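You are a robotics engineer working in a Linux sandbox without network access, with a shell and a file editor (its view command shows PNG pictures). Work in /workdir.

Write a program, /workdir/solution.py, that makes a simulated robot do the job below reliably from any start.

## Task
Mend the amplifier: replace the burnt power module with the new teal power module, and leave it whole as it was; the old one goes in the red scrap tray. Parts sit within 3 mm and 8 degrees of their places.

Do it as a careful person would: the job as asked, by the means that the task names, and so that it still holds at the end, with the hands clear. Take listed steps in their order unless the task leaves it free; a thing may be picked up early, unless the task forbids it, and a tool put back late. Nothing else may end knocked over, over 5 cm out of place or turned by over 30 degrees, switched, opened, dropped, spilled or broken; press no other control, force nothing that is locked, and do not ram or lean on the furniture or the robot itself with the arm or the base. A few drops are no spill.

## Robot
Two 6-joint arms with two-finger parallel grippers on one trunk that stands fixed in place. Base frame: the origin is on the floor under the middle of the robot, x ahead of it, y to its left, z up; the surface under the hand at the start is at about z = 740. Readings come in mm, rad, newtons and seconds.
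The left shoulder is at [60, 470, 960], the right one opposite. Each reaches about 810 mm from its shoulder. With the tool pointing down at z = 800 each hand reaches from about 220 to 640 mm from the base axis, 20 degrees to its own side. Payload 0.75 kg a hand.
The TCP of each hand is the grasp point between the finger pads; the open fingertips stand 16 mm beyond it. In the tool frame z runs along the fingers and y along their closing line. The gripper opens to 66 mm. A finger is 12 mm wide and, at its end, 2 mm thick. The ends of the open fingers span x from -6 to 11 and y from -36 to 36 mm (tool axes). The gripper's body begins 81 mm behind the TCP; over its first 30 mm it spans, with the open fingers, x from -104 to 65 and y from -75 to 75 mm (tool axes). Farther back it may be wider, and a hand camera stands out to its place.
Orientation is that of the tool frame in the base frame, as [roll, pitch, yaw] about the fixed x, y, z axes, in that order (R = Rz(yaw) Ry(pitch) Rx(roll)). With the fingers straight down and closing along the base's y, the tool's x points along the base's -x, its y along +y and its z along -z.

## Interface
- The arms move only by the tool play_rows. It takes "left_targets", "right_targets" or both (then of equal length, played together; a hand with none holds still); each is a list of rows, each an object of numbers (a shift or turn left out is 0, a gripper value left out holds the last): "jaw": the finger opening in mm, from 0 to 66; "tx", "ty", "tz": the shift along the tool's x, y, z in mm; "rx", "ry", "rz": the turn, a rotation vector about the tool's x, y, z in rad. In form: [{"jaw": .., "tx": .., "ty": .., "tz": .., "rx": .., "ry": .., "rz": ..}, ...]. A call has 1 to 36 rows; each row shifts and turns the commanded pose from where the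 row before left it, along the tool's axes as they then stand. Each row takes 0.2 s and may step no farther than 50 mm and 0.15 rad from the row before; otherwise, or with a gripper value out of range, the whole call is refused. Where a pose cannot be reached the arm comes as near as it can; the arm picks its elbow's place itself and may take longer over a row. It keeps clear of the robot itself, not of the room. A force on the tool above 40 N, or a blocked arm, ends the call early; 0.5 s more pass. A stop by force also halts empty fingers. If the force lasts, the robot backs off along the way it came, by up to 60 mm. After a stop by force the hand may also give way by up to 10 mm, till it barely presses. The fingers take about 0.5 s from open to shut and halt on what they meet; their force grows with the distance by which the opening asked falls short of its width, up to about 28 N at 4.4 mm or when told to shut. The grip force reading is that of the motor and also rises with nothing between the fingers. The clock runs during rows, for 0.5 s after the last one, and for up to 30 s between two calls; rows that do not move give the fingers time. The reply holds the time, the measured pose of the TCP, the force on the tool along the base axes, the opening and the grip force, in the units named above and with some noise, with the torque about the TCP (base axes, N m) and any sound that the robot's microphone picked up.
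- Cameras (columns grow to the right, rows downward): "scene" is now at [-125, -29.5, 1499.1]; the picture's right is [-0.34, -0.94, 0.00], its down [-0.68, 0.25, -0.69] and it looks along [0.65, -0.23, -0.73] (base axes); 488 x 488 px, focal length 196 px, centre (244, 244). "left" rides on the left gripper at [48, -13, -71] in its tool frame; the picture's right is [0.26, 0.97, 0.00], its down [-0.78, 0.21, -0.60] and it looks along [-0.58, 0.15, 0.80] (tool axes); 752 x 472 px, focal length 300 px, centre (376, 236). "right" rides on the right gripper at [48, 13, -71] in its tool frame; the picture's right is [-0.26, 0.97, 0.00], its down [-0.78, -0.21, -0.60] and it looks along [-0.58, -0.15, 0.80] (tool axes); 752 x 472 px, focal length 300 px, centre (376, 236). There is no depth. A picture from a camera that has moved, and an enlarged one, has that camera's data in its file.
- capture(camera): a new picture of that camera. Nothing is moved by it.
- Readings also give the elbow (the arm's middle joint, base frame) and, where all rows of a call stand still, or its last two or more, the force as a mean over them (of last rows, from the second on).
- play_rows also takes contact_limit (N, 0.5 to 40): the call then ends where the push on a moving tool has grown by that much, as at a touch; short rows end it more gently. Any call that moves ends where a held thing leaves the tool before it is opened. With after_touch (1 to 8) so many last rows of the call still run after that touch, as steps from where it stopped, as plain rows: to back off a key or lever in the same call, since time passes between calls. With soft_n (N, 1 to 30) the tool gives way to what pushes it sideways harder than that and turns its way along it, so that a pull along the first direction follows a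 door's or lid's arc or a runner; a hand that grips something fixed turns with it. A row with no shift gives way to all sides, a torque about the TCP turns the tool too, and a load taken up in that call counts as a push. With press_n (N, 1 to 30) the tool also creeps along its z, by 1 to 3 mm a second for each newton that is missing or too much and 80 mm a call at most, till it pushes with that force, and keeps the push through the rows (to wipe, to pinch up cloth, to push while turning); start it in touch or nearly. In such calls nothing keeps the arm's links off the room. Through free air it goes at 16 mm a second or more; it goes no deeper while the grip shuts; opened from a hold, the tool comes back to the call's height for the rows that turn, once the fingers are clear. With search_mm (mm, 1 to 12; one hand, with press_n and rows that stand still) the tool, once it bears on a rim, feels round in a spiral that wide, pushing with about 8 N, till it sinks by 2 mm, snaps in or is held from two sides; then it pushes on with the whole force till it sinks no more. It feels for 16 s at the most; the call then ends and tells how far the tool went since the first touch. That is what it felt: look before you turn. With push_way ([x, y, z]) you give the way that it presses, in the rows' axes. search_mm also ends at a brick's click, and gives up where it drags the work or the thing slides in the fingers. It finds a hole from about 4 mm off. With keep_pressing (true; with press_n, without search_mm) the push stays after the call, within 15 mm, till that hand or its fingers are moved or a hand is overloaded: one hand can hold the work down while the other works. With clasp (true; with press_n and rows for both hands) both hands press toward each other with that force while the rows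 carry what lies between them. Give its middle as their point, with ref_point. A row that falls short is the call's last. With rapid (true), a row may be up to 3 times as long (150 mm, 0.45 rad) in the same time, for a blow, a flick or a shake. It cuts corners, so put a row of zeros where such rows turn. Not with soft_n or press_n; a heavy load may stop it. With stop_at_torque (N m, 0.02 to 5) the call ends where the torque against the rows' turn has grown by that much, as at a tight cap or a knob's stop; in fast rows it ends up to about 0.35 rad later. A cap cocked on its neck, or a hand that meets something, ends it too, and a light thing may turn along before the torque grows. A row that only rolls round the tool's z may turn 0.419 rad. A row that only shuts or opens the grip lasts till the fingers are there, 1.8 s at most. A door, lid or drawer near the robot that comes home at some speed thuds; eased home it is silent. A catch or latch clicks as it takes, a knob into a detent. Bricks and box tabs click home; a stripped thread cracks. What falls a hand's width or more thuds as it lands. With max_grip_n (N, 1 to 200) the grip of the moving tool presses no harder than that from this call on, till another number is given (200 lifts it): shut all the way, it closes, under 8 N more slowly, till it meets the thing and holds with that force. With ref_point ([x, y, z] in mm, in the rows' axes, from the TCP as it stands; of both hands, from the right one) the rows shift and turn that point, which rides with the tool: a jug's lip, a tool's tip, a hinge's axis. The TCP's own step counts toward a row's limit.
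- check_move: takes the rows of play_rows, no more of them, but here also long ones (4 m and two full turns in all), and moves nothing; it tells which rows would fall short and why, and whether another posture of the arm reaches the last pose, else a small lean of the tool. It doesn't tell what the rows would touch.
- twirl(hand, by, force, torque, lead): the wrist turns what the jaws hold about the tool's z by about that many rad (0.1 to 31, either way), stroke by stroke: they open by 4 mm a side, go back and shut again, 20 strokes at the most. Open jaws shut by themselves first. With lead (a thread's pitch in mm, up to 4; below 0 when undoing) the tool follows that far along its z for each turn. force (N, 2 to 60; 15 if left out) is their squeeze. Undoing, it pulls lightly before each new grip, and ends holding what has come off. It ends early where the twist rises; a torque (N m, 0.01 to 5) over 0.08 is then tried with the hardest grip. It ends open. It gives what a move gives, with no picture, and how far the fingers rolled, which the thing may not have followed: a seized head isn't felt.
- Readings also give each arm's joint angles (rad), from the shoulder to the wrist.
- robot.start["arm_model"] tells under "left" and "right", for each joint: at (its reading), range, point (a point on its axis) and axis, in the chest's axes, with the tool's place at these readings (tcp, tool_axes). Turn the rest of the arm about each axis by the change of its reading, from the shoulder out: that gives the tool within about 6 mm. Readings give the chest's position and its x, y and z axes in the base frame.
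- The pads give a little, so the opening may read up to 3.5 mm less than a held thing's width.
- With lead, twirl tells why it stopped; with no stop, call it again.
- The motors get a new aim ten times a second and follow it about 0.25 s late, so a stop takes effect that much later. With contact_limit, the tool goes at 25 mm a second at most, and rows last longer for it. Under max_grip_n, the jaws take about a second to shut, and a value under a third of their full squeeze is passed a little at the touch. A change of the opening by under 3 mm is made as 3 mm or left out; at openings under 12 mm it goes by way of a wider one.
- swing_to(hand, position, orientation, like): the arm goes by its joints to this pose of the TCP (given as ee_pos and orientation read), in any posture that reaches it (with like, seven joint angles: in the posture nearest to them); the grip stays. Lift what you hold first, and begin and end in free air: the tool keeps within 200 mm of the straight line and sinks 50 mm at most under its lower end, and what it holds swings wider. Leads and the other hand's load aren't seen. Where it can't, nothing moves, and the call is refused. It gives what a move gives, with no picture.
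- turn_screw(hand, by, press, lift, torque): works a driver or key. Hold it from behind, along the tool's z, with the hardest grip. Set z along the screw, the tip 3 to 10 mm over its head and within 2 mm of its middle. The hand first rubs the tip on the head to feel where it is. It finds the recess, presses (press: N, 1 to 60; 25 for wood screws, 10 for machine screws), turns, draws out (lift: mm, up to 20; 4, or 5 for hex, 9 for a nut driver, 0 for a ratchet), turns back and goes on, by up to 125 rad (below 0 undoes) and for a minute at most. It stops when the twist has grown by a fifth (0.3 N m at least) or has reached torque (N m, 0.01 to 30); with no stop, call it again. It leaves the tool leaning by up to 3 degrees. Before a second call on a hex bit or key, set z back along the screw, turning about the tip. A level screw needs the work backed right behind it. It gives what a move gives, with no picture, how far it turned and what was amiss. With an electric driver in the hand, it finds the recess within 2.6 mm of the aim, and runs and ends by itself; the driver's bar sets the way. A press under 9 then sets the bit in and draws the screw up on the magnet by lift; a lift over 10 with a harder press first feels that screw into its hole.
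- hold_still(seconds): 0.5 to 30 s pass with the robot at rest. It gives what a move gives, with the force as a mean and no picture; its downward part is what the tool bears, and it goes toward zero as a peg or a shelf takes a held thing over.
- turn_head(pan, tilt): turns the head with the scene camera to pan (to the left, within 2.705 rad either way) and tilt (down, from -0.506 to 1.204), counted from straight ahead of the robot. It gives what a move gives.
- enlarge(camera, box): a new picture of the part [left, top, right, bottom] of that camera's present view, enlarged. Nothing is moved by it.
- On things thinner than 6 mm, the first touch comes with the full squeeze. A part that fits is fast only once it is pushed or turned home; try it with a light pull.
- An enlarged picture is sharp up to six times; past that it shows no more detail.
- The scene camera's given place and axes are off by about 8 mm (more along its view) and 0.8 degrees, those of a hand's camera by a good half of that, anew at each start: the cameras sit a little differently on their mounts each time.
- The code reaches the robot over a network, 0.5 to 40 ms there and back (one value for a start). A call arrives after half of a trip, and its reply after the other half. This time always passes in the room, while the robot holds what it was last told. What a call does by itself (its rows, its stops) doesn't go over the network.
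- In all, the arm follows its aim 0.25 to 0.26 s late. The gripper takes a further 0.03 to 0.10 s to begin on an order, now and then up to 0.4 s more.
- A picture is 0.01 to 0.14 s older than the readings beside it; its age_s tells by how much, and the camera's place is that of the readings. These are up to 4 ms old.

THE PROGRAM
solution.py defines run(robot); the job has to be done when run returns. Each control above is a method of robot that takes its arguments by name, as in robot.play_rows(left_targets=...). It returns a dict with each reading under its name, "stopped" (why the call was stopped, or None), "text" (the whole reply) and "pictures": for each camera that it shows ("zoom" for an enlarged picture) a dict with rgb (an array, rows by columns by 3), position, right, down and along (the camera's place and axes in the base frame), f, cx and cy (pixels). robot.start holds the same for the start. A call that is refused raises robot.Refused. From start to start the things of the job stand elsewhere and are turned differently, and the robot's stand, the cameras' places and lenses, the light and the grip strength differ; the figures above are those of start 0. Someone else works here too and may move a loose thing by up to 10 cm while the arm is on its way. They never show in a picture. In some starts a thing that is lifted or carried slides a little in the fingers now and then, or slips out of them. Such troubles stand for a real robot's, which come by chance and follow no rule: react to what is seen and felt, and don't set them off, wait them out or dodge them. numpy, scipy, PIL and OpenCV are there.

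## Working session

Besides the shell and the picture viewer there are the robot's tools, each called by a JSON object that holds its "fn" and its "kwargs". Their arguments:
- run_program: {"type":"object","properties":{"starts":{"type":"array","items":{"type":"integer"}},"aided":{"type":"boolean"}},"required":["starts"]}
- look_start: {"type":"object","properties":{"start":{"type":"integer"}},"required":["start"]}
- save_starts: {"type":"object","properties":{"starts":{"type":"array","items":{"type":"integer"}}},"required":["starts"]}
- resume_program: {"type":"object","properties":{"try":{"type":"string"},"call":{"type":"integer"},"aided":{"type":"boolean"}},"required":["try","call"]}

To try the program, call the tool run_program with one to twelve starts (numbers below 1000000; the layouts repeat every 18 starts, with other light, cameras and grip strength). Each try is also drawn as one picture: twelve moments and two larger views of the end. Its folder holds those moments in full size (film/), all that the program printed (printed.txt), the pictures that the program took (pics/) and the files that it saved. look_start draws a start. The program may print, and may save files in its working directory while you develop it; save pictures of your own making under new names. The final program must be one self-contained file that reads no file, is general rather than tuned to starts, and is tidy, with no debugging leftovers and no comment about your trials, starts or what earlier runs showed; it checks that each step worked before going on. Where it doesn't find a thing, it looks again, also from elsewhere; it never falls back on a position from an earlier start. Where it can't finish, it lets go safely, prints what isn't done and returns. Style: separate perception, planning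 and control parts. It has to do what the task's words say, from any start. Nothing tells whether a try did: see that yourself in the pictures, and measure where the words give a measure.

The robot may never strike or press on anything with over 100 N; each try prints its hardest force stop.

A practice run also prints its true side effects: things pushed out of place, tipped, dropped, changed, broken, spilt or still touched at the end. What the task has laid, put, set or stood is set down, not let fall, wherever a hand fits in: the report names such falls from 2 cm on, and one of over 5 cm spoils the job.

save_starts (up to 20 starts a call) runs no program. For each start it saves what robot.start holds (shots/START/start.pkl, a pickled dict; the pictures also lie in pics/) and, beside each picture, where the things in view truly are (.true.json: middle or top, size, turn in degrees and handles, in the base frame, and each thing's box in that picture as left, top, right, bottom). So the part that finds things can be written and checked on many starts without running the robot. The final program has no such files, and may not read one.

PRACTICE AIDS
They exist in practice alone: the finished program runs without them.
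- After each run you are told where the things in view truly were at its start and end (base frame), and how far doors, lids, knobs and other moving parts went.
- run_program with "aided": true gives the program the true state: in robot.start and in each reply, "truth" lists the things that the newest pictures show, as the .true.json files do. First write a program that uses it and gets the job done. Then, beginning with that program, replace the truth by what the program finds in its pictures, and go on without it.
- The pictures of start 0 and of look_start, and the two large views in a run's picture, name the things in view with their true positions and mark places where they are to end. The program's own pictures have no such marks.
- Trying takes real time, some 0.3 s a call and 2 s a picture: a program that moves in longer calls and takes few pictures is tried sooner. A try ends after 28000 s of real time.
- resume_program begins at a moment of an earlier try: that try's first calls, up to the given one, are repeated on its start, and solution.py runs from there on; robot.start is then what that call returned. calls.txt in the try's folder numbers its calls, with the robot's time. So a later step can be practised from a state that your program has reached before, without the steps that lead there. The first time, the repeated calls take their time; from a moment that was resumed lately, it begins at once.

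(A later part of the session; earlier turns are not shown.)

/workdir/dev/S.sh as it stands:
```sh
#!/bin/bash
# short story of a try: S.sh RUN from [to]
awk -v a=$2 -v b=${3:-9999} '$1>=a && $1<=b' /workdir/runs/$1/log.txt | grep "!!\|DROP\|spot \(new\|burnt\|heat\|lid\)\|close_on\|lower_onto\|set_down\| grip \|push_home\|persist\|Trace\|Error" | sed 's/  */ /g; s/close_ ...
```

```bash
cd /workdir; cat src/52_room.py src/54_plans.py
```

```text
# ---------------------------------------------------------------------------
# Planning: what stands where
# ---------------------------------------------------------------------------

FIXTURES = (((-500, -900, 0), (1200, 900, TABLE)),      # the table
            ((-500, -900, 0), (170, 900, 833)),         # the robot's platform
            ((-500, -900, 0), (1200, -645, 1500)))      # the wall
GRIPPER = (((-30, -75, -111), (30, 75, -81)), ((-104, -26, -130), (65, 26, -81)),
           ((35, -32, -95), (65, 32, -60)), ((-45, -45, -220), (45, 45, -111)))
PARTS = (LID, SINK, OLD, NEW)


def wire(points, pitch):
    """Points along the edges of the convex body with these corners."""
    edges = {pair for face in ConvexHull(points).simplices for pair in itertools.combinations(sorted(face), 2)}
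    out = np.vstack([np.linspace(points[a], points[b], int(np.linalg.norm(points[a] - points[b]) / pitch) + 2)
                     for a, b in edges])
    return out[np.unique(np.round(out / pitch * 2), axis=0, return_index=True)[1]]


@functools.lru_cache(maxsize=None)
def hand_points(opening):
    return np.vstack([wire(solid.points, 5) for solid in finger_solids(opening)] + [wire(corners(*box), 25) for box in GRIPPER])


@functools.lru_cache(maxsize=None)
def body_points(thing):
    return np.vstack([wire(corners(*box), 5) for box in thing.boxes])


def box_distance(points, low, high):
    out = np.maximum(low - points, points - high)
    return (np.linalg.norm(np.maximum(out, 0), axis=1) + np.minimum(out.max(1), 0)).min()


class Room:
    """The last known poses of the things."""

    def __init__(self):
        self.poses = {}
        self.backdrops = []     # as (pose, box)

    def add_backdrop(self, first, last):
        """A board that leans back from the line between these two points of the table."""
        along = last - first
        at = flat(*first, TABLE, np.arctan2(-along[0], along[1])) @ pose(turn=(0, np.radians(18), 0))
        self.backdrops.append((at, ((0, -10, 0), (100, np.linalg.norm(along) + 10, 290))))

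    def is_home(self, part, mm=4):
        at = self.poses.get(part)
        return at is not None and tilt_of(at) < part.askew and is_near(at, part.seated(self.poses[CASE]), mm, 6)

    def is_aside(self, part):
        """Whether it lies level, outside the case and free of the other things."""
        at = self.poses[part]
        return tilt_of(at) < 0.08 and not self.is_in(part, CASE) and self.clearance(carry(at, body_points(part)), part, False) > 8

    def can_lie(self, part, at):
        """Whether in this pose it would neither hang in the air nor be sunk into something."""
        return -7 < self.clearance(carry(at, body_points(part)), part) < 10

    def is_in(self, thing, vessel):
        x, y, z = (inverse(self.poses[vessel]) @ self.poses[thing])[:3, 3]
        return abs(x) < vessel.half[0] and abs(y) < vessel.half[1] and z < 15

    def update(self, thing, at):
        """Note a pose, as a level one if it is nearly so; what is fitted to the thing has moved with it."""
        at = level(at) if tilt_of(at) < thing.askew else at
        if thing is LID and tilt_of(at) == 0 and abs(at[2, 3] - LID.seated(self.poses[CASE])[2, 3]) < 3.5:
            self.update(CASE, at @ inverse(LID.seated(np.eye(4))))
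        elif thing is CASE:
            self.poses.update({part: part.seated(at) for part in PARTS if self.is_home(part)})
        self.poses[thing] = at

    def clearance(self, points, but=None, fixtures=True):
        boxes = [(at, box) for thing, at in self.poses.items() if thing is not but for box in thing.boxes]
        if fixtures:
            boxes += [(np.eye(4), box) for box in FIXTURES] + self.backdrops
        return min(box_distance(carry(inverse(at), points), *box) for at, box in boxes)

    def skyline(self):
        return max([RIM] + [carry(at, thing.corners)[:, 2].max() for thing, at in self.poses.items()])


# ---------------------------------------------------------------------------
# Planning: routes, viewpoints, grasps and free places
# ---------------------------------------------------------------------------

BACK = pose((0, 0, -35))    # from a grasp to where the hand stops to look
EASY = 20                   # the arm's ease that fine work needs
RIGHTING = 1.2              # the heat sink settles upright from a tilt under this
PAD = (2.8, 0, 9)           # the middle of the finger pads in the tool's frame


class Trouble(Exception):
    """A step did not work."""


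@dataclasses.dataclass
class Grasp:
    tool: np.ndarray    # the tool's pose in the thing's frame
    width: float
    opening: float
    fits_case: bool     # whether the thing can be seated in this grasp
    rest: np.ndarray    # the thing's pose over a floor when it is set down, as near upright as the hand can turn it


def heading(tool):
    """The tool's turn about the vertical, counted from the middle of the right wrist's range."""
    return wrap(yaw_of(tool @ DOWN) - np.pi / 4)


def cruising(room, points, tool):
    """The pose, raised if need be till the hand and its load are well above all things."""
    return raised(tool, max(0.0, room.skyline() + 22 - carry(tool, points)[:, 2].min()))


def above_all(room, chain, points, tool):
    """The cruising pose, or as near to it as the arm gets with ease."""
    top = cruising(room, points, tool)
    return next((step for step in between(tool, top, 10)[::-1] if chain.ease(step) > 8), tool)


def plan_route(room, chain, points, here, goal):
    """Up, across and down; across in a lane nearer to the robot if need be. None if there is no free way.
    `points` outline the hand and its load."""
    move = gap(goal, here)
    if np.linalg.norm(move[:2]) < 12 and np.linalg.norm(move[3:]) < 0.2:
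        return [goal]
    for extra, inward in sorted(itertools.product((0, 30, 60, 90), (0, 50, 100, 150, 200, 250)), key=sum):
        first, last = (raised(cruising(room, points, end), extra) for end in (here, goal))
        lane = max(first[0, 3], last[0, 3]) - inward
        enter, leave = (shifted(end, EX * min(0, lane - end[0, 3])) for end in (first, last))
        middle = min(twins(between(enter, leave, 2)[0]), key=lambda twin: abs(2 * heading(twin) - heading(first) - heading(last)))
        stops = [here, first, enter, middle, leave, last, goal]
        steps = [first] + [step for start, end in zip(stops[1:5], stops[2:6]) for step in between(start, end, 5)]
        clear = np.array([room.clearance(carry(step, points)) for step in steps])
        needed = np.minimum(np.clip(clear[-1], 1, 13), np.maximum.accumulate(clear)) - 1    # a tight start may be left
        if np.all(clear > needed) and clear[-1] > 0 and all(chain.solve(step, chain.at) is not None for step in steps):
            return [end for start, end in zip(stops, stops[1:]) if not np.allclose(start, end)]
    return None


def is_workable(room, chain, points, tool, margin, but=None, ease=12):
    return (room.clearance(carry(tool, points), but) > margin
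            and chain.ease(tool) > ease and chain.ease(raised(cruising(room, points, tool), 15)) > 10)


def plan_viewpoints(room, chain, points, at, back):
    """Tool poses from which the hand camera sees a place, `back` mm short of it."""
    for height, yaw in itertools.product((75, 130), (90, 45, 0, 135, -45)):
        tool = cruising(room, points, pointing_down(at[:3, 3] + EZ * height, yaw) @ pose((back, 0, 0)))
        if is_workable(room, chain, points, tool, 15):
            yield tool


def grasp_of(thing, hold, flip, lean, spare):
    """With the hand flipped and leaning by these degrees. From a lean of 45 to the opposite one is a quarter turn."""
    pads = pointing_down(EZ * hold.height, hold.yaw + flip, lean)
    tool = inverse(hold.lie) @ pads @ pose(np.negative(PAD))

    def turned(to):
        lie = pose(turn=pads[:3, 1] * np.radians(to - lean)) @ hold.lie
        points = carry(lie, thing.corners)
        return shifted(lie, -np.r_[points[:, :2].mean(0), points[:, 2].min()])

    def is_righted(lie):
        return tilt_of(lie) < RIGHTING and carry(lie @ tool, hand_points(hold.width + spare))[:, 2].min() > 2

    rest = min(turned(lean), turned(-lean if abs(lean) == 45 else lean), key=lambda lie: round(tilt_of(lie)))
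    if thing is SINK:
        rest = turned(lean) if abs(rest[2, 1]) > 0.9 else rest      # it does not stand on its end
        rest = next(filter(is_righted, (rest, turned(45), turned(-45), turned(-70))), rest)
    return Grasp(tool, hold.width, hold.width + spare, fits_case=hold is thing.holds[0] and abs(lean) <= 15, rest=rest)


@functools.lru_cache(maxsize=None)
def grasps_of(thing):
    """All grasps of a thing, each with a cost. What is to be fitted has to be turned upright if it has toppled."""
    costs = []
    for hold, flip, lean, spare in itertools.product(thing.holds, (0, 180), (0, 15, -15, 30, -30, 45, -45), (14, 8)):
        grasp = grasp_of(thing, hold, flip, lean, spare)
        cost = abs(lean) / 2 + 3 * (14 - spare) + 20 * (hold.width < 30) + flip * (grasp.fits_case and not thing.is_module)
        costs.append((cost + 100 * tilt_of(grasp.rest) * (thing is not OLD), grasp))
    return costs


def plan_seat(room, chain, thing, grasp):
    """The thing's pose in the case's frame if it can be seated in this grasp, else None.
    Lid and heat sink go back the way round they were."""
    case = room.poses[CASE]
    seats = twins(thing.seated(np.eye(4)))[:1 + thing.is_module] * grasp.fits_case
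    for seat in sorted(seats, key=lambda seat: abs(heading(case @ seat @ grasp.tool))):
        if is_workable(room, chain, hand_points(grasp.opening), case @ seat @ grasp.tool, 1, thing, EASY):
            return seat
    return None


def can_take(room, chain, thing, at, grasp, margin=2.3, ease=EASY):
    at = raised(at, max(0, -heights(thing, at[None])[0]))    # it may be measured as sunk into the table
    ends = at @ grasp.tool, at @ grasp.tool @ BACK
    return (tilt_of(at @ grasp.tool @ DOWN) < 0.9
            and all(is_workable(room, chain, hand_points(grasp.opening), end, margin, thing, ease) for end in ends))


def plan_grasps(room, chain, thing):
    """Grasps of a thing where it lies, the best first; those in which it can be seated come before the others."""
    at = room.poses[thing]

    def cost(option):
        tool = at @ option[1].tool
        return option[0] + np.degrees(tilt_of(tool @ DOWN)) + abs(np.degrees(heading(tool))) / 10

    options = [grasp for _, grasp in sorted(grasps_of(thing), key=cost)]
    direct = [grasp for grasp in options if plan_seat(room, chain, thing, grasp) is not None]
    for grasps, margin, ease in ((direct, 2.3, EASY), (direct, 2.3, 15), (options, 2.3, EASY), (options, 0.5, 12)):
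        yield from (grasp for grasp in grasps if can_take(room, chain, thing, at, grasp, margin, ease))


def plan_drag(room, chain, thing):
    """For a thing that is hemmed in: the shut fingertips on top of it, and a shift to where it can be taken."""
    at, outline = room.poses[thing], body_points(thing)
    points = carry(at, thing.corners)
    top = points[points[:, 2] > points[:, 2].max() - 3].mean(0)
    for distance, angle in itertools.product((20, 35, 50), np.radians(range(0, 360, 30))):
        shift = distance * np.array([np.cos(angle), np.sin(angle), 0])
        if (all(room.clearance(carry(shifted(at, shift * k + 4 * EZ), outline), thing) > -2 for k in (0.5, 1))
                and any(can_take(room, chain, thing, shifted(at, shift), grasp, 1, 12) for _, grasp in grasps_of(thing))):
            for tool in (pointing_down(top + 16 * EZ, yaw) for yaw in (90, 45, 0, 135)):
                if all(is_workable(room, chain, hand_points(0), shifted(tool, shift * k), 1, thing) for k in (0, 1)):
                    return tool, shift
    raise Trouble(f"{thing.name} is hemmed in")


def resting_on(floor, grasp):
    """The pose of a held thing on a place, the way round in which it is easier to set down."""
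    return min((twin @ grasp.rest for twin in twins(floor)), key=lambda at: abs(heading(at @ grasp.tool)))


def plan_parking(room, chain, thing, grasp, grid, bare):
    """Poses for a held thing; first those from which the next grasp seats it, or turns it further upright."""
    places = [resting_on(floor, grasp) for floor in itertools.islice(free_places(room, chain, thing, grid, bare), 300)]
    if tilt_of(grasp.rest) < RIGHTING:
        sequels = [sequel for _, sequel in grasps_of(thing) if plan_seat(room, chain, thing, sequel) is not None]
    else:
        sequels = [sequel for _, sequel in grasps_of(thing) if tilt_of(sequel.rest) < tilt_of(grasp.rest) - 1]
    yield from (at for at in places if any(can_take(room, chain, thing, at, sequel, ease=EASY + 3) for sequel in sequels))
    yield from places


def free_places(room, chain, thing, grid, bare):
    """Places for a thing on bare mat, away from the amplifier; the roomiest first."""
    bare = cv2.distanceTransform(np.pad(bare, 1).astype(np.uint8), cv2.DIST_L2, 5)[1:-1, 1:-1] * CELL
    reach = np.linalg.norm(grid[..., :2] - chain.points[1][:2], axis=-1)
    away = np.linalg.norm(grid[..., :2] - room.poses[CASE][:2, 3], axis=-1)
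    options = []
    for yaw, half in ((0, thing.half), (-np.pi / 2, thing.half[::-1])):
        footprint = np.ones([2 * int(side / CELL) + 1 for side in half], np.uint8)
        spare = cv2.erode(bare.astype(np.float32), footprint, borderValue=0)
        merit = np.minimum(spare, 55) - np.abs(reach - 380) / 12 - away / 60
        allowed = (spare > 12) & (reach > 260) & (away > 150 + max(half))
        options += [(merit[i, j], flat(*grid[i, j], yaw))
                    for i, j in np.argwhere(allowed[::4, ::4]) * 4]
    options.sort(key=lambda option: -option[0])
    outline = body_points(thing) + EZ * thing.height
    return (floor for _, floor in options if room.clearance(carry(floor, outline), fixtures=False) > 12)
```

```bash
cd /workdir; cat src/50_chain.py src/60_arm.py src/70_hand.py
```

```text
# ---------------------------------------------------------------------------
# Planning: the arm's kinematics
# ---------------------------------------------------------------------------

LEVER = np.array([1, 1, 1, 100, 100, 100.0])     # mm that a unit of each part of a gap counts as
DOWN = np.diag([-1.0, 1, -1, 1])


def pointing_down(position, yaw, lean=0):
    """The tool's pose with the fingers down. At yaw 0 they close along y; they lean about that line (degrees)."""
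    return flat(*position, np.radians(yaw)) @ DOWN @ pose(turn=(0, np.radians(lean), 0))


class Chain:
    """An arm's six moving joints."""

    def __init__(self, model, chest):
        self.moving = [k for k, axis in enumerate(model["axis"]) if np.any(axis)]
        self.at, self.range, axes, points = (
            np.array(model[key], float)[self.moving] for key in ("at", "range", "axis", "point"))
        self.axes, self.points = unit(axes), points + chest
        self.tool = pose(np.add(model["tcp"], chest), Rotation.from_matrix(np.transpose(model["tool_axes"])).as_rotvec())

    def forward(self, angles):
        """The tool's pose and its Jacobian."""
        link, axes, points = np.eye(4), [], []
        for axis, point, change in zip(self.axes, self.points, angles - self.at):
            axes.append(link[:3, :3] @ axis)
            points.append(carry(link, point))
            turn = pose(turn=axis * change)
            link = link @ shifted(turn, point - carry(turn, point))
        tool = link @ self.tool
        return tool, np.vstack([np.cross(axes, tool[:3, 3] - np.array(points)).T, np.transpose(axes)])

    def solve(self, goal, angles):
        """Joint angles near the given ones that give this pose, or None."""
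        for _ in range(40):
            tool, jacobian = self.forward(angles)
            miss = gap(goal, tool)
            if np.abs(miss * LEVER).max() < 0.005:
                return angles if np.all((angles > self.range[:, 0]) & (angles < self.range[:, 1])) else None
            step = np.linalg.lstsq(jacobian, miss, rcond=None)[0]
            angles = angles + step / max(1.0, np.abs(step).max() / 0.3)
        return None

    def ease(self, goal):
        """How freely the arm moves at this pose (mm/rad): little if it is stretched, folded or at a joint's end."""
        angles = self.solve(goal, self.at)
        if angles is None or np.abs(angles[:, None] - self.range).min() < 0.06:
            return 0.0
        return np.linalg.svd(self.forward(angles)[1] * LEVER[:, None], compute_uv=False).min()
# ---------------------------------------------------------------------------
# Control: one arm
# ---------------------------------------------------------------------------

SHOULDER = 1
SLACK = np.radians([0.08, 0, 0.15, 0.08, 0.08, 0.1])         # how far a moving joint trails its aim
SHOULDER_LAG = {1: np.radians([0.05, -0.4]), -1: np.radians([-1.5, -2.8])}   # likewise, near and far
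SAG = np.radians([0, 0, -0.45, 0, 0.05, 0])
NEAR_AND_FAR = (290, 560)
STIFFNESS = np.array([200, 260, 330, 80, 100, 30]) * 1e3     # N mm / rad
FINE = spread((0.5, 0.5, 2.0), (0.7, 0.7, 0.4))              # how near a hand has to get to its goal
FAIR = spread((1.5, 1.5, 3), 1.0)


def rows_through(poses):
    """The rows that lead from the first of these poses through the others."""
    return [dict(zip(("tx", "ty", "tz", "rx", "ry", "rz"), six(inverse(here) @ there).tolist()))
            for here, there in zip(poses, poses[1:])]


class Arm:
    """Moves a hand along straight lines. The joints are soft and stick, so each is aimed beyond
    its goal by the lag that it has shown when moving that way."""

    def __init__(self, robot, side):
        self.robot, self.side = robot, side
        self.chain = Chain(robot.start["arm_model"][side], np.round(robot.start["chest position"]))
        self.offsets = np.zeros(6)      # true joint angles less the read ones
        self.way = np.ones(6)
        self.trim = {1: np.zeros(6), -1: np.zeros(6)}
        self.sounds = []
        self._note(robot.start)
        self.aim = self.angles.copy()

    def _note(self, reply):
        def reading(name):
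            return np.array(reply[f"{self.side}_{name}"], float)

        self.read_pose = pose(reading("ee_pos"), Rotation.from_euler("xyz", reading("orientation")).as_rotvec())
        self.angles = reading("joint angles")[self.chain.moving]
        self.angles = self.angles_at(self.read_pose)
        self.opening, self.force = float(reading("gripper_width")), reading("contact_force")
        self.stopped = reply["stopped"] or next((key for key in reply if "out of reach" in key), None)
        if reply.get("heard"):
            self.sounds.append(str(reply["heard"]))

    def angles_at(self, read_pose):
        angles = self.chain.solve(read_pose, self.angles)
        return self.angles if angles is None else angles

    @property
    def tool(self):
        return self.chain.forward(self.angles + self.offsets)[0]

    def _usual_lag(self, angles):
        reach = np.linalg.norm((self.chain.forward(angles)[0][:3, 3] - self.chain.points[SHOULDER])[:2])
        lag = SLACK * self.way + SAG
        lag[SHOULDER] = np.interp(reach, NEAR_AND_FAR, SHOULDER_LAG[self.way[SHOULDER]])
        return lag

    def _aim_for(self, angles, before):
        change = angles - before
        self.way = np.where(np.abs(change) > 5e-4, np.sign(change), self.way)
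        return angles + self._usual_lag(angles) + self.trim[self.way[SHOULDER]]

    def _learn(self, gain):
        seen = np.clip(self.aim - self.angles - self._usual_lag(self.angles), -0.04, 0.04)
        change = gain * (seen - self.trim[self.way[SHOULDER]])
        self.trim[self.way[SHOULDER]] += change
        self.trim[-self.way[SHOULDER]] += np.where(np.arange(6) == SHOULDER, 0, change)

    def _send(self, aims, rest=0):
        """Play these joint aims, one a row."""
        poses = [self.chain.forward(self.aim)[0]]
        for there in (self.chain.forward(aim)[0] for aim in aims):
            size = gap(there, poses[-1])
            poses += between(poses[-1], there, int(max(np.linalg.norm(size[:3]) / 48, np.linalg.norm(size[3:]) / 0.145)) + 1)
        rows = rows_through(poses) + [{}] * rest
        for first in range(0, len(rows), 36):
            self._note(self.robot.play_rows(**{f"{self.side}_targets": rows[first:first + 36]}))
            if self.stopped:
                self.aim = self.angles.copy()
                raise Trouble(self.stopped)
        self.aim = aims[-1]

    def can_follow(self, goals):
        """Asks the robot whether the hand gets through these poses, and a little nearer to its body than the last."""
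        aims = [self.chain.solve(goal, self.chain.at) for goal in (*goals, shifted(goals[-1], (-3, 0, -4)))]
        if any(aim is None for aim in aims):
            return False
        poses = [self.chain.forward(aim)[0] for aim in (self.aim, *(aims - self.offsets))]
        return "fall short" not in self.robot.check_move(**{f"{self.side}_targets": rows_through(poses)})["text"]

    def anchor(self):
        """Make the commanded pose a known one; the hand has to be in free air."""
        goal = self.chain.forward(self.aim)[0]
        like = np.zeros(7)
        like[self.chain.moving] = self.aim
        with contextlib.suppress(self.robot.Refused):
            self._note(self.robot.swing_to(
                hand=self.side, position=goal[:3, 3].tolist(), like=like.tolist(),
                orientation=Rotation.from_matrix(goal[:3, :3]).as_euler("xyz").tolist()))

    def glide(self, *goals, pace=30, free=True):
        """Go through these poses along straight lines, by `pace` mm a row."""
        aims, here, angles = [], self.tool, self.angles
        for goal in goals:
            size = gap(goal, here)
            count = int(max(np.linalg.norm(size[:3]), np.linalg.norm(size[3:]) * 250) / pace) + 1
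            for step in between(here, goal, count):
                ahead = self.chain.solve(step, angles + self.offsets)
                if ahead is None:
                    raise Trouble("a pose is out of the arm's reach")
                aims.append(self._aim_for(ahead - self.offsets, angles))
                angles = ahead - self.offsets
            here = goal
        self._send(aims, rest=1)
        if free:
            self._learn(0.7)

    def nudge(self, goal, within=FINE, free=True):
        """One small correction, which spares the shoulder a change of direction where it can."""
        tool, jacobian = self.chain.forward(self.angles + self.offsets)
        miss, jacobian = gap(goal, tool) / within, jacobian / within[:, None]
        change = np.linalg.solve(jacobian, miss)
        if change[SHOULDER] * self.way[SHOULDER] < 0:
            jacobian[:, SHOULDER] = 0
            without = np.linalg.lstsq(jacobian, miss, rcond=None)[0]
            if np.abs(miss - jacobian @ without).max() < 0.8:
                change = without
        self._send([self._aim_for(self.angles + change, self.angles)], rest=1)
        if free:
            self._learn(0.45)

    def settle(self, goal, within=FINE, tries=8):
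        """Correct till the hand is at the goal; tells whether it got there."""
        for _ in range(tries):
            if self.is_at(goal, within):
                return True
            self.nudge(goal, within)
        return self.is_at(goal, within)

    def lean(self, goal, force):
        """Aim at the goal and add a force straight up (down, if below 0) on what stops the hand."""
        tool, jacobian = self.chain.forward(self.angles + self.offsets)
        angles = self.angles + np.linalg.solve(jacobian, gap(goal, tool))
        heading = np.linalg.solve(jacobian, np.r_[EZ * 10 * np.sign(force), 0, 0, 0])
        self._send([self._aim_for(angles, angles - heading) + jacobian[2] * force / STIFFNESS], rest=1)

    def relax(self):
        """Stop pushing: the shoulder's friction then holds the hand where it is."""
        aims = [self._aim_for(self.angles, self.angles - way * 0.01 * np.eye(6)[SHOULDER]) for way in (-1, 1)]
        self._send([np.mean(aims, 0) - SLACK * self.way])

    def is_at(self, goal, within):
        return bool(np.all(np.abs(gap(goal, self.tool)) < within))

    def heard(self, sound):
        return any(sound in words for words in self.sounds)

    def jaws(self, opening):
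        self._note(self.robot.play_rows(**{f"{self.side}_targets": [{"jaw": float(opening)}]}))


# ---------------------------------------------------------------------------
# Control: a hand with its camera and its load
# ---------------------------------------------------------------------------

class Hand:
    def __init__(self, robot, side, room):
        self.arm = Arm(robot, side)
        self.eye = Eye(robot, self.arm)
        self.chain, self.room = self.arm.chain, room
        self.held = self.grasp = self.origin = None     # the held thing, how it is held and where it was taken
        self.grip = np.eye(4)       # the held thing's pose in the tool's frame

    @property
    def load(self):
        """The held thing's pose in the room."""
        return self.arm.tool @ self.grip

    @property
    def points(self):
        points = hand_points(round(self.arm.opening))
        return np.vstack([points, carry(self.grip, wire(self.held.corners, 20))]) if self.held else points

    def travel(self, goal):
        route = plan_route(self.room, self.chain, self.points, self.arm.tool, goal)
        if route is None:
            raise Trouble("there is no free way for the hand")
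        self.arm.glide(*route)

    def rise(self):
        """Go straight up into free air."""
        self.arm.glide(above_all(self.room, self.chain, self.points, self.arm.tool), pace=15)
        self.arm.anchor()

    def can_go(self, first, *then, opening=None):
        points = self.points if opening is None else hand_points(opening)
        route = plan_route(self.room, self.chain, points, self.arm.tool, first)
        return route is not None and self.arm.can_follow([*route, *then])

    def choose_grasp(self, thing):
        at = self.room.poses[thing]
        for grasp in plan_grasps(self.room, self.chain, thing):
            if self.can_go(at @ grasp.tool @ BACK, at @ grasp.tool, opening=grasp.opening):
                return grasp
        raise Trouble(f"the fingers cannot get at {thing.name}")

    def first_reachable(self, places):
        """The first of these poses in which the held thing can be set down."""
        for at in places:
            tool = at @ inverse(self.grip)
            points = hand_points(self.grasp.opening)
            if (all(is_workable(self.room, self.chain, points, end, 2) for end in (raised(tool, 4), tool @ BACK))
                    and self.can_go(raised(tool, 25), tool)):
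                return at
        raise Trouble(f"there is no place within reach for {self.held.name}")

    def look(self, thing, at=None):
        """A view in which all else that is known hides the thing; a close one if its pose is given."""
        view = self.eye.look(None if at is None else carry(at, 1.4 * thing.corners + np.sign(thing.corners) * 8))
        view.hide(self.room.poses, but=thing)
        if self.held and self.held is not thing:
            view.hide({self.held: self.load})
        return view

    def calibrate_camera(self):
        views = []
        for opening in (30, 66):
            self.arm.jaws(opening)
            views.append((self.eye.look().picture, self.arm.opening))
        return self.eye.fit_mount(views)

    def calibrate_joints(self, thing, at, stations):
        """Look at a thing of known height from these poses in its frame; gives its pose."""
        sightings, height = [], at[2, 3]
        self.arm.offsets = np.zeros(6)
        for station in stations:
            if is_workable(self.room, self.chain, self.points, at @ station, 10):
                self.travel(at @ station)
                seen = self.look(thing).spot(thing, at, slack=spread(4, 1) if sightings else spread(12, 2.5))
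                if seen is not None:
                    sightings.append((self.arm.angles, inverse(self.arm.tool) @ seen))
                    self.arm.offsets, at, miss = fit_offsets(self.chain, sightings, height)
        if len(sightings) < 3 or miss > 4:
            self.arm.offsets = np.zeros(6)
            raise Trouble(f"{thing.name} was not seen at one place from several sides")
        return at

    def confirm(self, thing, mm=10, degrees=12, slack=None):
        """Take a close look at a thing that should be where it was."""
        was = self.room.poses[thing]
        at = self.look(thing, was).recognise(thing, was, slack)
        if at is not None:
            self.room.update(thing, at)
        if at is None or not is_near(at, was, mm, degrees):
            raise Trouble(f"{thing.name} is no longer seen where it was")
        return self.room.poses[thing]

    @property
    def is_holding(self):
        return self.held is not None and self.arm.opening > self.grasp.width - 6

    @property
    def is_losing_grip(self):
        return (self.grip @ self.grasp.tool)[2, 3] > 12

    def check_grip(self):
        """See how the held thing sits in the fingers; it may have slid towards their tips."""
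        if not self.is_holding:
            raise Trouble(f"{self.held.name} has left the fingers")
        axes = np.abs(self.grip[:3, :3]).T
        play = spread(axes @ (2, 0.5, 2), axes @ (1, 4, 1))
        view, fits = self.look(self.held, self.load), []
        for slide in (0, 5, 10, 15):
            guess = self.arm.tool @ pose((0, 0, slide)) @ self.grip
            fits.append(view.locate(self.held, guess, play, 2 * play + spread(1, 1)))
            if fits[-1].share > CERTAIN:
                break
        fit = max(fits, key=lambda fit: fit.share)
        if fit.share > SURE:
            self.grip = inverse(self.arm.tool) @ fit.pose
        elif self.grasp.fits_case:
            raise Trouble(f"{self.held.name} is not seen in the fingers")

    def close_on(self, thing, grasp):
        self.arm.jaws(grasp.opening)
        self.travel(self.room.poses[thing] @ grasp.tool @ BACK)
        at = self.confirm(thing)
        self.arm.settle(at @ grasp.tool @ BACK, FAIR)
        self.arm.glide(at @ grasp.tool, pace=10)
        self.arm.settle(at @ grasp.tool)
        if grasp.fits_case:
            at = self.confirm(thing, 5, 8)
            self.arm.settle(at @ grasp.tool)
        self.grasp, self.grip = grasp, inverse(self.arm.tool) @ at
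        self.arm.jaws(0)
        if not -4.5 < self.arm.opening - grasp.width < 2:
            raise Trouble(f"the fingers did not close on {thing.name}")
        self.held, self.origin = thing, self.room.poses.pop(thing)

    def drag(self, start, shift):
        """Slide a thing along under the shut fingertips."""
        self.arm.jaws(0)
        self.travel(raised(start, 20))
        self.arm.settle(raised(start, 20), FAIR)
        self.arm.glide(raised(start, 5), pace=6)
        for share in (0, 0, *np.linspace(0, 1, 9)):
            self.arm.lean(shifted(start, shift * share - EZ * 3), -5)
        self.arm.glide(raised(self.arm.tool, 25), pace=10)

    def unplug(self, limit=24):
        """Pull harder by degrees till the held thing comes loose."""
        start = self.arm.tool
        self.arm.sounds.clear()
        for force in range(3, limit + 1, 3):
            self.arm.lean(start, force)
            if self.arm.heard("pop") or self.arm.tool[2, 3] > start[2, 3] + 8:
                return
        self.give_up("does not come loose")

    def lift(self, start):
        goal = cruising(self.room, self.points, raised(start, 40))
        self.arm.glide(raised(start, 25), goal, pace=10)
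        if self.arm.tool[2, 3] < goal[2, 3] - 18:
            self.give_up("brings something heavy up with it")
        self.check_grip()

    def lower_onto(self, at):
        goal = at @ inverse(self.grip)
        self.arm.settle(raised(goal, 20), FAIR)
        self.arm.glide(raised(goal, 5), pace=6)
        for force in (2, 5, 8):
            self.arm.lean(goal, -force)
        if self.load[2, 3] > at[2, 3] + 9:
            raise Trouble(f"something lies under {self.held.name}")
        self.let_go()

    def set_down(self):
        """Lower the load right where it is till it rests on something, and let go."""
        start, drop = self.arm.tool, 0
        while start[2, 3] - self.arm.tool[2, 3] > drop - 5.5:
            drop += 3
            self.arm.lean(raised(start, -drop), -2)
        self.let_go()

    def give_up(self, why):
        trouble = Trouble(f"{self.held.name} {why}")
        self.set_down()
        raise trouble

    def push_home(self, seat):
        """Feed the held thing down into its seat: steer till it has entered, and press harder while
        it does not move. Tells whether it went in."""
        self.arm.sounds.clear()
        force, steer, height = 1, np.zeros(3), self.load[2, 3] - seat[2, 3]
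        while force < (32 if height < self.held.entry - 3 else 20):
            self.arm.lean(shifted(seat, steer + EZ * max(height - 3, 0)) @ inverse(self.grip), -force)
            if self.arm.heard("snap"):
                return True
            off = (self.load - seat)[:3, 3]
            force, height = force + 3 * (height - off[2] < 0.8), off[2]
            if height > self.held.entry - 3:
                steer[:2] = np.clip(steer[:2] - 0.7 * off[:2], -3, 3)
        return force >= 32

    def let_go(self):
        self.arm.relax()
        self.room.poses[self.held], self.held = self.load, None
        self.back_off()

    def back_off(self):
        self.arm.jaws(self.grasp.opening)
        self.grasp = None
        self.arm.glide(self.arm.tool @ BACK, pace=12)
```

```bash
cd /workdir; cat src/00_head.py src/35_things.py src/45_cameras.py; cat build.py; cat dev/sub.py; cat dev/x3.py
```

```text
"""Mends the amplifier: lid and heat sink off, burnt module into the scrap tray, new module in,
heat sink and lid back on. The right hand does the work; the left holds the case down."""
import collections
import contextlib
import dataclasses
import functools
import itertools

import cv2
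import numpy as np
from scipy.optimize import least_squares
from scipy.spatial import ConvexHull
from scipy.spatial.transform import Rotation




TABLE, RIM = 740.0, 800.0       # heights of the table and of the open case
PALE = (0.18, 0.17, 0.09)       # the tint of white and grey things


def tipped(axis, degrees, middle=-6.7):
    """A thing turned about a point of its z axis; by default, the middle of a module's body."""
    return flat(0, 0, middle) @ pose(turn=axis * np.radians(degrees)) @ flat(0, 0, -middle)


@dataclasses.dataclass(frozen=True, eq=False)
class Hold:
    """Where fingers from above can take a thing that lies in a certain way."""
    yaw: float              # 90 closes across the thing, 0 along it
    width: float
    height: float           # of the finger pads
    lie: np.ndarray = dataclasses.field(default_factory=pose)


@dataclasses.dataclass(frozen=True, eq=False)
class Thing:
    """What a thing looks like and how it is handled. Its x runs across it, its y along it."""
    name: str
    shape: Shape
    half: tuple             # of its outline from above
    height: float           # of its origin above what it stands on
    boxes: tuple            # its body, as (low, high) corners
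    tints: tuple = ()       # log(red / green) and log(blue / green) less the mat's, and their spread
    fallen: Shape = None    # how a module looks from the side or from below
    seat: tuple = None      # where its origin belongs in the case
    entry: float = 0.0      # how far above that it first meets its seat
    holds: tuple = ()       # the first is the one in which it is seated
    askew: float = 0.08     # a tilt that is more than an error of measurement

    def solids(self):
        return [block(np.add(low, 0.6), np.subtract(high, 0.6)) for low, high in self.boxes]

    def corners(self):
        return np.vstack([corners(*box) for box in self.boxes])

    @property
    def is_module(self):
        return self.fallen is not None

    @property
    def levels(self):
        """The heights at which its origin is looked for: on the table and at its seat."""
        heights = [TABLE + self.height] + ([RIM + self.seat[2]] if self.seat else [])
        return heights if np.ptp(heights) > 20 else heights[:1]

    def shape_from(self, eye):
        """The shape that it shows to a camera at this place in its frame."""
        return self.fallen if self.is_module and unit(eye)[2] < 0.35 else self.shape

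    def seated(self, case, above=0.0):
        return case @ flat(*np.add(self.seat, EZ * above))


def open_box(half_x, half_y, depth, wall, floor):
    low, high = np.array([-half_x, -half_y, -depth]), np.array([half_x, half_y, 0])
    return ((low, (half_x, half_y, floor - depth)), (low, (wall - half_x, half_y, 0)), (low, (half_x, wall - half_y, 0)),
            ((half_x - wall, -half_y, -depth), high), ((-half_x, half_y - wall, -depth), high))


MODULE = dict(half=(16, 22), height=20.3, boxes=(BODY, PLUG), seat=(0, -28, -27.4), entry=8, holds=(
    Hold(90, 32, -6), Hold(0, 44, -6),
    *(Hold(*how, tipped(EY, 180)) for how in ((0, 44, 0), (90, 32, 0), (0, 24, 8.5))),
    *(Hold(*how, tipped(EY, side)) for how in ((0, 44, -6), (90, 13, 7)) for side in (90, -90)),
    *(Hold(90, 32, -6, tipped(EX, side)) for side in (90, -90))))
NEW = Thing("the new module", new_module_shape(), tints=(PALE, (-0.8, 0.15, 0.4)), fallen=fallen_module_shape(TEAL), **MODULE)
OLD = Thing("the burnt module", old_module_shape(), tints=(PALE, (0.42, -0.02, 0.2)), fallen=fallen_module_shape(ANY), **MODULE)
SINK = Thing("the heat sink", sink_shape(), (20, 38), 0, (((-20, -38, 0), (20, 38, 4)), ((-20, -23, 0), (20, 23, 20))),
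             ((*PALE[:2], 0.2),), seat=(0, -28, -27.6), entry=10,
             holds=(Hold(90, 40, 12.5), Hold(0, 46, 15), *(Hold(0, 46, 24, tipped(EY, side, 14)) for side in (90, -90)),
                    *(Hold(90, 40, 27, tipped(EX, side, 12)) for side in (90, -90)),
                    *(Hold(90, 40, 5, tipped(EX, 180, 5) @ flat(0, end, 0)) for end in (15, -15))))
LID = Thing("the lid", lid_shape(), (60, 88), 8.4, (((-60, -88, -8.4), (60, 88, 0)), ((-7, -36, 0), (7, 36, 24))),
            ((0.05, 0.32, 0.1),), seat=(0, 0, 2.0), entry=6, holds=(Hold(90, 14, 12.5),), askew=0.02)
CASE = Thing("the amplifier", case_shape(), (60, 88), 60, (
    *open_box(60, 88, 60, 3, 10),
    ((-42, 30, -50), (42, 77, -19)), ((-73, -80, -45), (-60, 80, -15)),                     # transformer, knobs
    ((-3, -62, -50), (3, -56, -28)), ((-3, 0, -50), (3, 6, -28)), ((-7, -43, -50), (7, -13, -40))))     # posts, socket
TRAY_DEPTH = 22
TRAY = Thing("the scrap tray", tray_shape(), (50, 60), 26, open_box(50, 60, 26, 5, 4), ((1.3, 0, 0.4),))
CARRIER = Thing("the carrier", carrier_shape(), (28, 35), 12, (((-28, -35, -12), (28, 35, 0)),), (PALE,))
# ---------------------------------------------------------------------------
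# Perception: the cameras
# ---------------------------------------------------------------------------

def frame_round(lens, points):
    """The box of the picture that holds these points, or None if it is nearly the whole."""
    pixels = np.clip(lens.project(points), 0, lens.size)
    part = max((np.ptp(pixels, axis=0) / lens.size).max(), 0.2)
    if part > 0.8:
        return None
    half = part * lens.size / 2
    middle = np.clip((pixels.min(0) + pixels.max(0)) / 2, half, lens.size - half)
    return [int(round(v)) for v in (*(middle - half), *(middle + half))]


class Camera:
    def __init__(self, robot, name):
        self.robot, self.name = robot, name
        self.lens = Picture(robot.start["pictures"][name])

    def picture(self, place, points=None):
        """A new picture; enlarged round these points in the room, if any are given."""
        box = None if points is None else frame_round(self.lens, carry(inverse(place), points))
        if box is None:
            return Picture(self.robot.capture(camera=self.name)["pictures"][self.name])
        return Picture(self.robot.enlarge(camera=self.name, box=box)["pictures"]["zoom"])


class Head(Camera):
    """The scene camera: it sees the whole bench, but roughly."""

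    def __init__(self, robot):
        super().__init__(robot, "scene")
        self.place = self.lens.pose
        self.grid, self.bare = None, False

    def look(self):
        (x0, y0), (x1, y1) = BENCH
        picture = self.picture(self.place, corners((x0 - 20, y0 - 10, TABLE), (x1 + 20, y1 + 10, TABLE)))
        return View(picture, self.place, mat_tint(picture))

    def map_mat(self, view):
        """Note where the mat is bare; what the robot hides stays as it was last seen."""
        self.grid, bare, hidden = view.bare_mat()
        self.bare = bare | (hidden & self.bare)

    def correct(self, seen, true):
        self.place = shifted(self.place, (true - seen)[:3, 3] * (1, 1, 0))


class Eye(Camera):
    """The camera on a hand. Its place on the hand is measured on the fingers' outlines."""

    def __init__(self, robot, arm):
        super().__init__(robot, arm.side)
        self.arm = arm
        self.mount = inverse(arm.read_pose) @ self.lens.pose
        self.mats = [mat_tint(self.lens)]

    def look(self, points=None):
        place = self.arm.tool @ self.mount
        fingers = (finger_solids(round(self.arm.opening)), inverse(self.mount))
        picture = self.picture(place, points)
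        if picture.f == self.lens.f:
            self.mats.append(mat_tint(picture))
        return View(picture, place, np.median(self.mats, 0), [fingers])

    def fit_mount(self, views):
        """Takes (picture, opening) pairs; tells whether the fingers were seen in them."""
        given, views = inverse(self.mount), [(picture, finger_shape(opening)) for picture, opening in views]
        rough = search(*views[-1], given @ scatter(spread(5, 0.3), 4000), spread(10, 0.5), blur=5)
        fit = refine(views, rough.seen, given, spread(4, 0.3), reaches=(5, 3, 3, 2))
        if fit.share > SURE:
            self.mount = inverse(fit.seen)
        return fit.share > SURE


def fit_offsets(chain, sightings, height):
    """From sightings (read angles, pose in the tool's frame) of one thing that lies level at a
    known height: the joints' offsets, the thing's pose, and the worst miss in mm.
    A sighting that does not go with the others is left out."""
    def misses(x):
        gaps = [gap(flat(x[6], x[7], height, x[8]), chain.forward(angles + x[:6])[0] @ seen) for angles, seen in sightings]
        return np.r_[(np.array(gaps) / spread(0.6, 0.2)).ravel(), x[:6] / np.radians([0.3, 1.5, 2, 3, 3, 3])]

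    first = chain.forward(sightings[0][0])[0] @ sightings[0][1]
    start = np.r_[np.zeros(6), first[:2, 3], yaw_of(first)]
    best = least_squares(misses, start, loss="soft_l1", f_scale=2.0, x_scale=[0.01] * 6 + [1, 1, 0.01])
    miss = 0.6 * np.abs(best.fun[:-6]).max()
    if miss > 2 and len(sightings) > 3:
        subsets = itertools.combinations(sightings, len(sightings) - 1)
        return min((fit_offsets(chain, subset, height) for subset in subsets), key=lambda fit: fit[2])
    return best.x[:6], flat(best.x[6], best.x[7], height, best.x[8]), miss


import glob,sys,os
src=''.join(open(f).read().rstrip('\n')+'\n\n\n' for f in sorted(glob.glob('/workdir/src/*.py'))).rstrip('\n')+'\n'
if 'clean' not in sys.argv:
    if os.environ.get('EXTRA'): src+=open(os.environ['EXTRA']).read()
    src+=open('/workdir/dev/harness.py').read()
    if len(sys.argv)>2: src+=f'\nRESUME=("/workdir/runs/{sys.argv[1]}",{sys.argv[2]})\n'
open('/workdir/solution.py','w').write(src)
import glob
def sub(f,a,b):
    f=glob.glob(f'/workdir/src/{f}*')[0] if f[0].isdigit() else f
    s=open(f).read(); assert s.count(a)==1,(f,s.count(a),a); open(f,'w').write(s.replace(a,b))
def cut(f,a,b,new):
    f=glob.glob(f'/workdir/src/{f}*')[0] if f[0].isdigit() else f
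    s=open(f).read(); i=s.index(a); j=s.index(b,i+1) if b else len(s); open(f,'w').write(s[:i]+new+s[j:])
# dev only: open the fingers somewhere on the way, to practise the recovery
import os
_DROPS, _SEEN = {}, collections.Counter()
_travel = Hand.travel
def _drop_travel(self, goal):
    seed = int(abs(self.arm.robot.start["left_ee_pos"][0] * 10))
    if self.held and _DROPS.get(self.held, 0) < _WANT.get(self.held, 0) and tilt_of(self.load) < 0.3 and self.grasp.fits_case:
        _SEEN[self.held] += 1
        rng = np.random.default_rng([seed, _SEEN[self.held], PARTS.index(self.held)])
        if self.held.is_module or _SEEN[self.held] > 1 or rng.random() < 0.5:
            k = _DROPS[self.held] = _DROPS.get(self.held, 0) + 1
            route = [self.arm.tool] + plan_route(self.room, self.chain, self.points, self.arm.tool, goal)
            steps = [s for a, b in zip(route, route[1:]) for s in between(a, b, int(np.linalg.norm((a - b)[:3, 3]) / 15) + 1)]
            self.arm.glide(*steps[:rng.integers(1, len(steps) + 1)], pace=60)
            self.arm.jaws(self.grasp.width + 6); self.arm.jaws(self.grasp.width + 6); self.arm.glide(raised(self.arm.tool, 25)); self.arm.jaws(0)
            log("DROP", self.held.name, _p(self.load))
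            raise Trouble("dropped")
    return _travel(self, goal)
Hand.travel = _drop_travel
_WANT = {OLD: 1, NEW: 1}
```

```bash
cd /workdir; dev/S.sh 057_start217 0 2>/dev/null | grep -v CANNOT | tail -70 | cut -c1-200; cat tmp/ed.py | head -20
```

```text
 334 spot burnt module None (0.0, 108) 6 true(482 -118 772 y-17 t90)
 337 spot burnt module None (0.0, 108) 6 true(482 -118 772 y-17 t90)
 337 spot burnt module AGREED None [('[540.7 -176.0 762.0 y-69.9 t5.7]', 1.17)]
 340 spot burnt module None (0.0, 108) 6 true(482 -118 772 y-17 t90)
 343 spot burnt module None (0.0, 108) 5 true(482 -118 772 y-17 t90)
 346 spot burnt module None (0.0, 108) 6 true(482 -118 772 y-17 t90)
 346 spot burnt module AGREED None [('[381.8 -247.2 764.0 y175.1 t49.7]', 0.91)]
 349 spot burnt module [513.6 -152.6 756.7 y-96.7 t0.2] (1.0, 26) 4 true(482 -118 772 y-17 t90)
 352 spot burnt module [505.7 -113.6 737.2 y83.0 t3.9] (1.0, 44) 4 true(482 -118 772 y-17 t90)
 355 spot burnt module None (0.0, 108) 4 true(482 -118 772 y-17 t90)
 355 spot burnt module AGREED [487.5 -123.7 779.4 y-6.1 t85.7] [('[489.6 -127.4 775.7 y-7.5 t89.5]', 1.01)]
 357 burnt module grasp[-18.1 8.3 -6.7 y45.0 t90.0] w13 o27 False
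 360 spot burnt module [490.3 -130.0 773.9 y-10.0 t89.8] (0.87, 92) 1 true(482 -118 772 y-17 t90)
 370 grip 1.6 2.1 -0.6 -0.6 1.9 2.4 load [498.5 -143.8 845.1 y-7.5 t87.8] true(490 -132 844 y-6 t88)
 382 grip 2.5 1.9 -0.4 -0.3 2.0 2.4 load [546.7 -293.0 797.9 y44.3 t90.4] true(529 -299 797 y45 t90)
 383 lower_onto [549.3 -290.7 755.9 y45.0 t90.0]
 396 spot burnt module T[553.7 -287.1 761.7 y47.1 t90.0] (0.99, 160) 1 true(536 -294 760 y46 t90)
 397 persist fit the new module
 406 spot new module [541.0 -175.5 760.7 y-70.3 t0.9] (1.0, 119) 1 true(530 -176 750 y-70 t0)
 408 new module grasp[-2.8 0.0 3.0 y180.0 t0.0] w44 o58 False
 411 spot new module [540.7 -176.0 760.9 y-70.1 t0.4] (1.0, 141) 1 true(530 -176 750 y-70 t0)
 423 grip -0.0 -0.0 -1.1 -0.3 0.1 -0.1 load [538.5 -178.1 837.4 y-70.2 t0.5] true(528 -178 827 y-70 t1)
 427 grip -0.0 0.0 -1.2 -0.2 0.1 -0.1 load [422.5 -349.0 785.6 y-89.8 t0.5] true(412 -349 774 y-90 t0)
 427 lower_onto [420.0 -350.0 760.3 y-90.0 t0.0]
 441 spot new module [420.3 -349.8 761.5 y-90.1 t0.6] (0.99, 141) 1 true(410 -350 750 y-90 t0)
 444 new module grasp[0.0 2.8 3.0 y90.0 t0.0] w32 o46 True
 447 spot new module [421.5 -351.0 761.2 y-90.3 t0.4] (0.99, 131) 1 true(410 -350 750 y-90 t0)
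 449 spot new module [421.5 -351.1 761.0 y-90.2 t0.3] (1.0, 131) 1 true(410 -350 750 y-90 t0)
 452 grip 0.2 -0.1 0.5 0.0 0.7 -0.2 load [418.7 -351.4 839.9 y-90.3 t1.0] true(407 -351 829 y-90 t2)
 457 DROP the new module [417.8 -351.5 868.0 y-90.3 t1.3]
 457 !! seat Trouble('dropped')
 468 spot new module [418.3 -360.6 760.1 y-90.4 t10.6] (0.85, 141) 6 true(408 -357 750 y-90 t29)
 471 spot new module [421.1 -359.6 753.3 y-90.6 t0.0] (0.71, 131) 3 true(408 -357 750 y-90 t29)
 474 spot new module None (0.46, 131) 5 true(408 -357 750 y-90 t29)
 474 spot new module AGREED [418.8 -361.5 760.8 y89.3 t29.5] [('[419.0 -361.3 761.1 y89.6 t25.0]', 1.09)]
 477 new module grasp[-6.9 0.0 0.4 y180.0 t30.0] w44 o58 False
 480 spot new module [418.5 -361.4 760.1 y-90.7 t29.3] (1.0, 108) 1 true(408 -357 750 y-90 t29)
 490 grip -0.1 -0.1 1.2 0.8 1.1 0.3 load [419.2 -363.7 841.0 y-90.5 t30.2] true(409 -359 831 y-90 t29)
 494 grip -0.1 -0.2 1.3 0.9 0.9 0.4 load [390.0 -349.6 784.4 y-90.2 t0.2] true(379 -350 774 y-90 t1)
 494 lower_onto [390.0 -350.0 760.3 y-90.0 t0.0]
 508 spot new module [391.5 -349.2 761.5 y-89.9 t0.7] (0.95, 141) 1 true(381 -350 750 y-90 t0)
 511 new module grasp[0.0 2.8 3.0 y90.0 t0.0] w32 o46 True
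 514 spot new module [392.6 -350.5 761.0 y-89.9 t0.4] (0.97, 131) 1 true(381 -350 750 y-90 t0)
 517 spot new module [392.6 -350.5 761.0 y-89.9 t0.4] (1.0, 131) 1 true(381 -350 750 y-90 t0)
 520 grip 0.1 0.1 0.8 0.3 0.4 0.2 load [388.6 -351.9 840.0 y-90.5 t0.4] true(377 -352 829 y-90 t0)
 523 grip 0.0 0.0 1.0 0.5 0.6 0.2 load [450.6 -85.8 802.7 y-10.6 t0.5] true(440 -85 792 y-11 t0)
 534 grip 0.0 0.0 1.0 0.6 0.3 0.2 load [449.9 -86.5 788.7 y-10.7 t0.6] true(439 -86 779 y-11 t0)
 534 push_home [450.2 -86.7 772.5 y-10.9 t0.0]
 549 spot new module [449.3 -85.9 772.6 y-10.8 t0.8] (0.96, 131) 1 true(439 -86 762 y-11 t1)
 549 persist refit the heat sink
 555 spot heat sink [550.1 -479.5 741.9 y0.5 t0.4] (1.0, 255) 1 true(539 -480 750 y1 t0)
 556 heat sink grasp[0.0 2.8 21.5 y90.0 t0.0] w40 o54 True
 559 spot heat sink [550.0 -479.8 741.2 y0.4 t0.5] (0.98, 259) 1 true(539 -480 750 y1 t0)
 564 spot heat sink [550.0 -480.1 741.0 y0.4 t0.5] (0.94, 274) 1 true(539 -480 750 y1 t0)
 575 grip 0.0 -0.4 -0.1 0.2 0.0 0.1 load [547.4 -480.2 818.4 y0.5 t0.5] true(537 -480 827 y1 t0)
 578 grip 0.0 -0.5 -0.1 0.2 -0.0 0.0 load [450.3 -85.0 804.0 y-11.2 t0.7] true(439 -85 814 y-11 t1)
 585 grip 0.0 -0.5 -0.1 0.2 0.0 0.1 load [450.0 -86.7 790.6 y-11.1 t0.6] true(439 -86 801 y-11 t1)
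 585 push_home [450.2 -86.4 773.1 y-11.1 t0.0]
 608 spot heat sink [449.3 -85.8 772.2 y-11.1 t0.4] (0.97, 298) 1 true(439 -86 782 y-11 t0)
 608 persist refit the lid
 617 spot lid [399.7 -489.7 749.7 y-0.1 t0.5] (1.0, 410) 1 true(388 -490 756 y0 t0)
 618 lid grasp[0.0 2.8 21.5 y90.0 t0.0] w14 o28 True
 621 spot lid [399.3 -490.0 749.2 y-0.1 t0.3] (0.98, 203) 1 true(388 -490 756 y0 t0)
 625 spot lid [399.4 -490.5 748.7 y-0.1 t0.5] (0.92, 182) 1 true(388 -490 756 y0 t0)
 636 grip 0.1 0.5 1.9 0.5 -0.4 -0.0 load [395.4 -490.3 825.6 y0.0 t0.9] true(385 -490 833 y0 t1)
 639 grip 0.1 0.4 1.8 0.5 -0.5 -0.1 load [455.2 -58.2 826.3 y-11.2 t0.2] true(445 -58 835 y-11 t0)
 645 grip 0.1 0.4 1.9 0.5 -0.5 -0.0 load [454.8 -59.1 814.8 y-11.0 t0.5] true(444 -59 824 y-11 t1)
 649 push_home [455.0 -58.5 801.7 y-11.1 t0.0]
 664 spot lid [454.3 -58.6 801.7 y-11.1 t0.1] (0.99, 340) 1 true(444 -59 810 y-11 t0)
 664 persist draw the hands back
from sub import *
sub('54','''    if thing is SINK:
        rest = next(filter(is_righted, (rest, turned(45), turned(-45), turned(-70))), rest)
''','''    if thing is SINK:
        rest = turned(lean) if abs(rest[2, 1]) > 0.9 else rest      # it does not stand on its end
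        rest = next(filter(is_righted, (rest, turned(45), turned(-45), turned(-70))), rest)
''')
```

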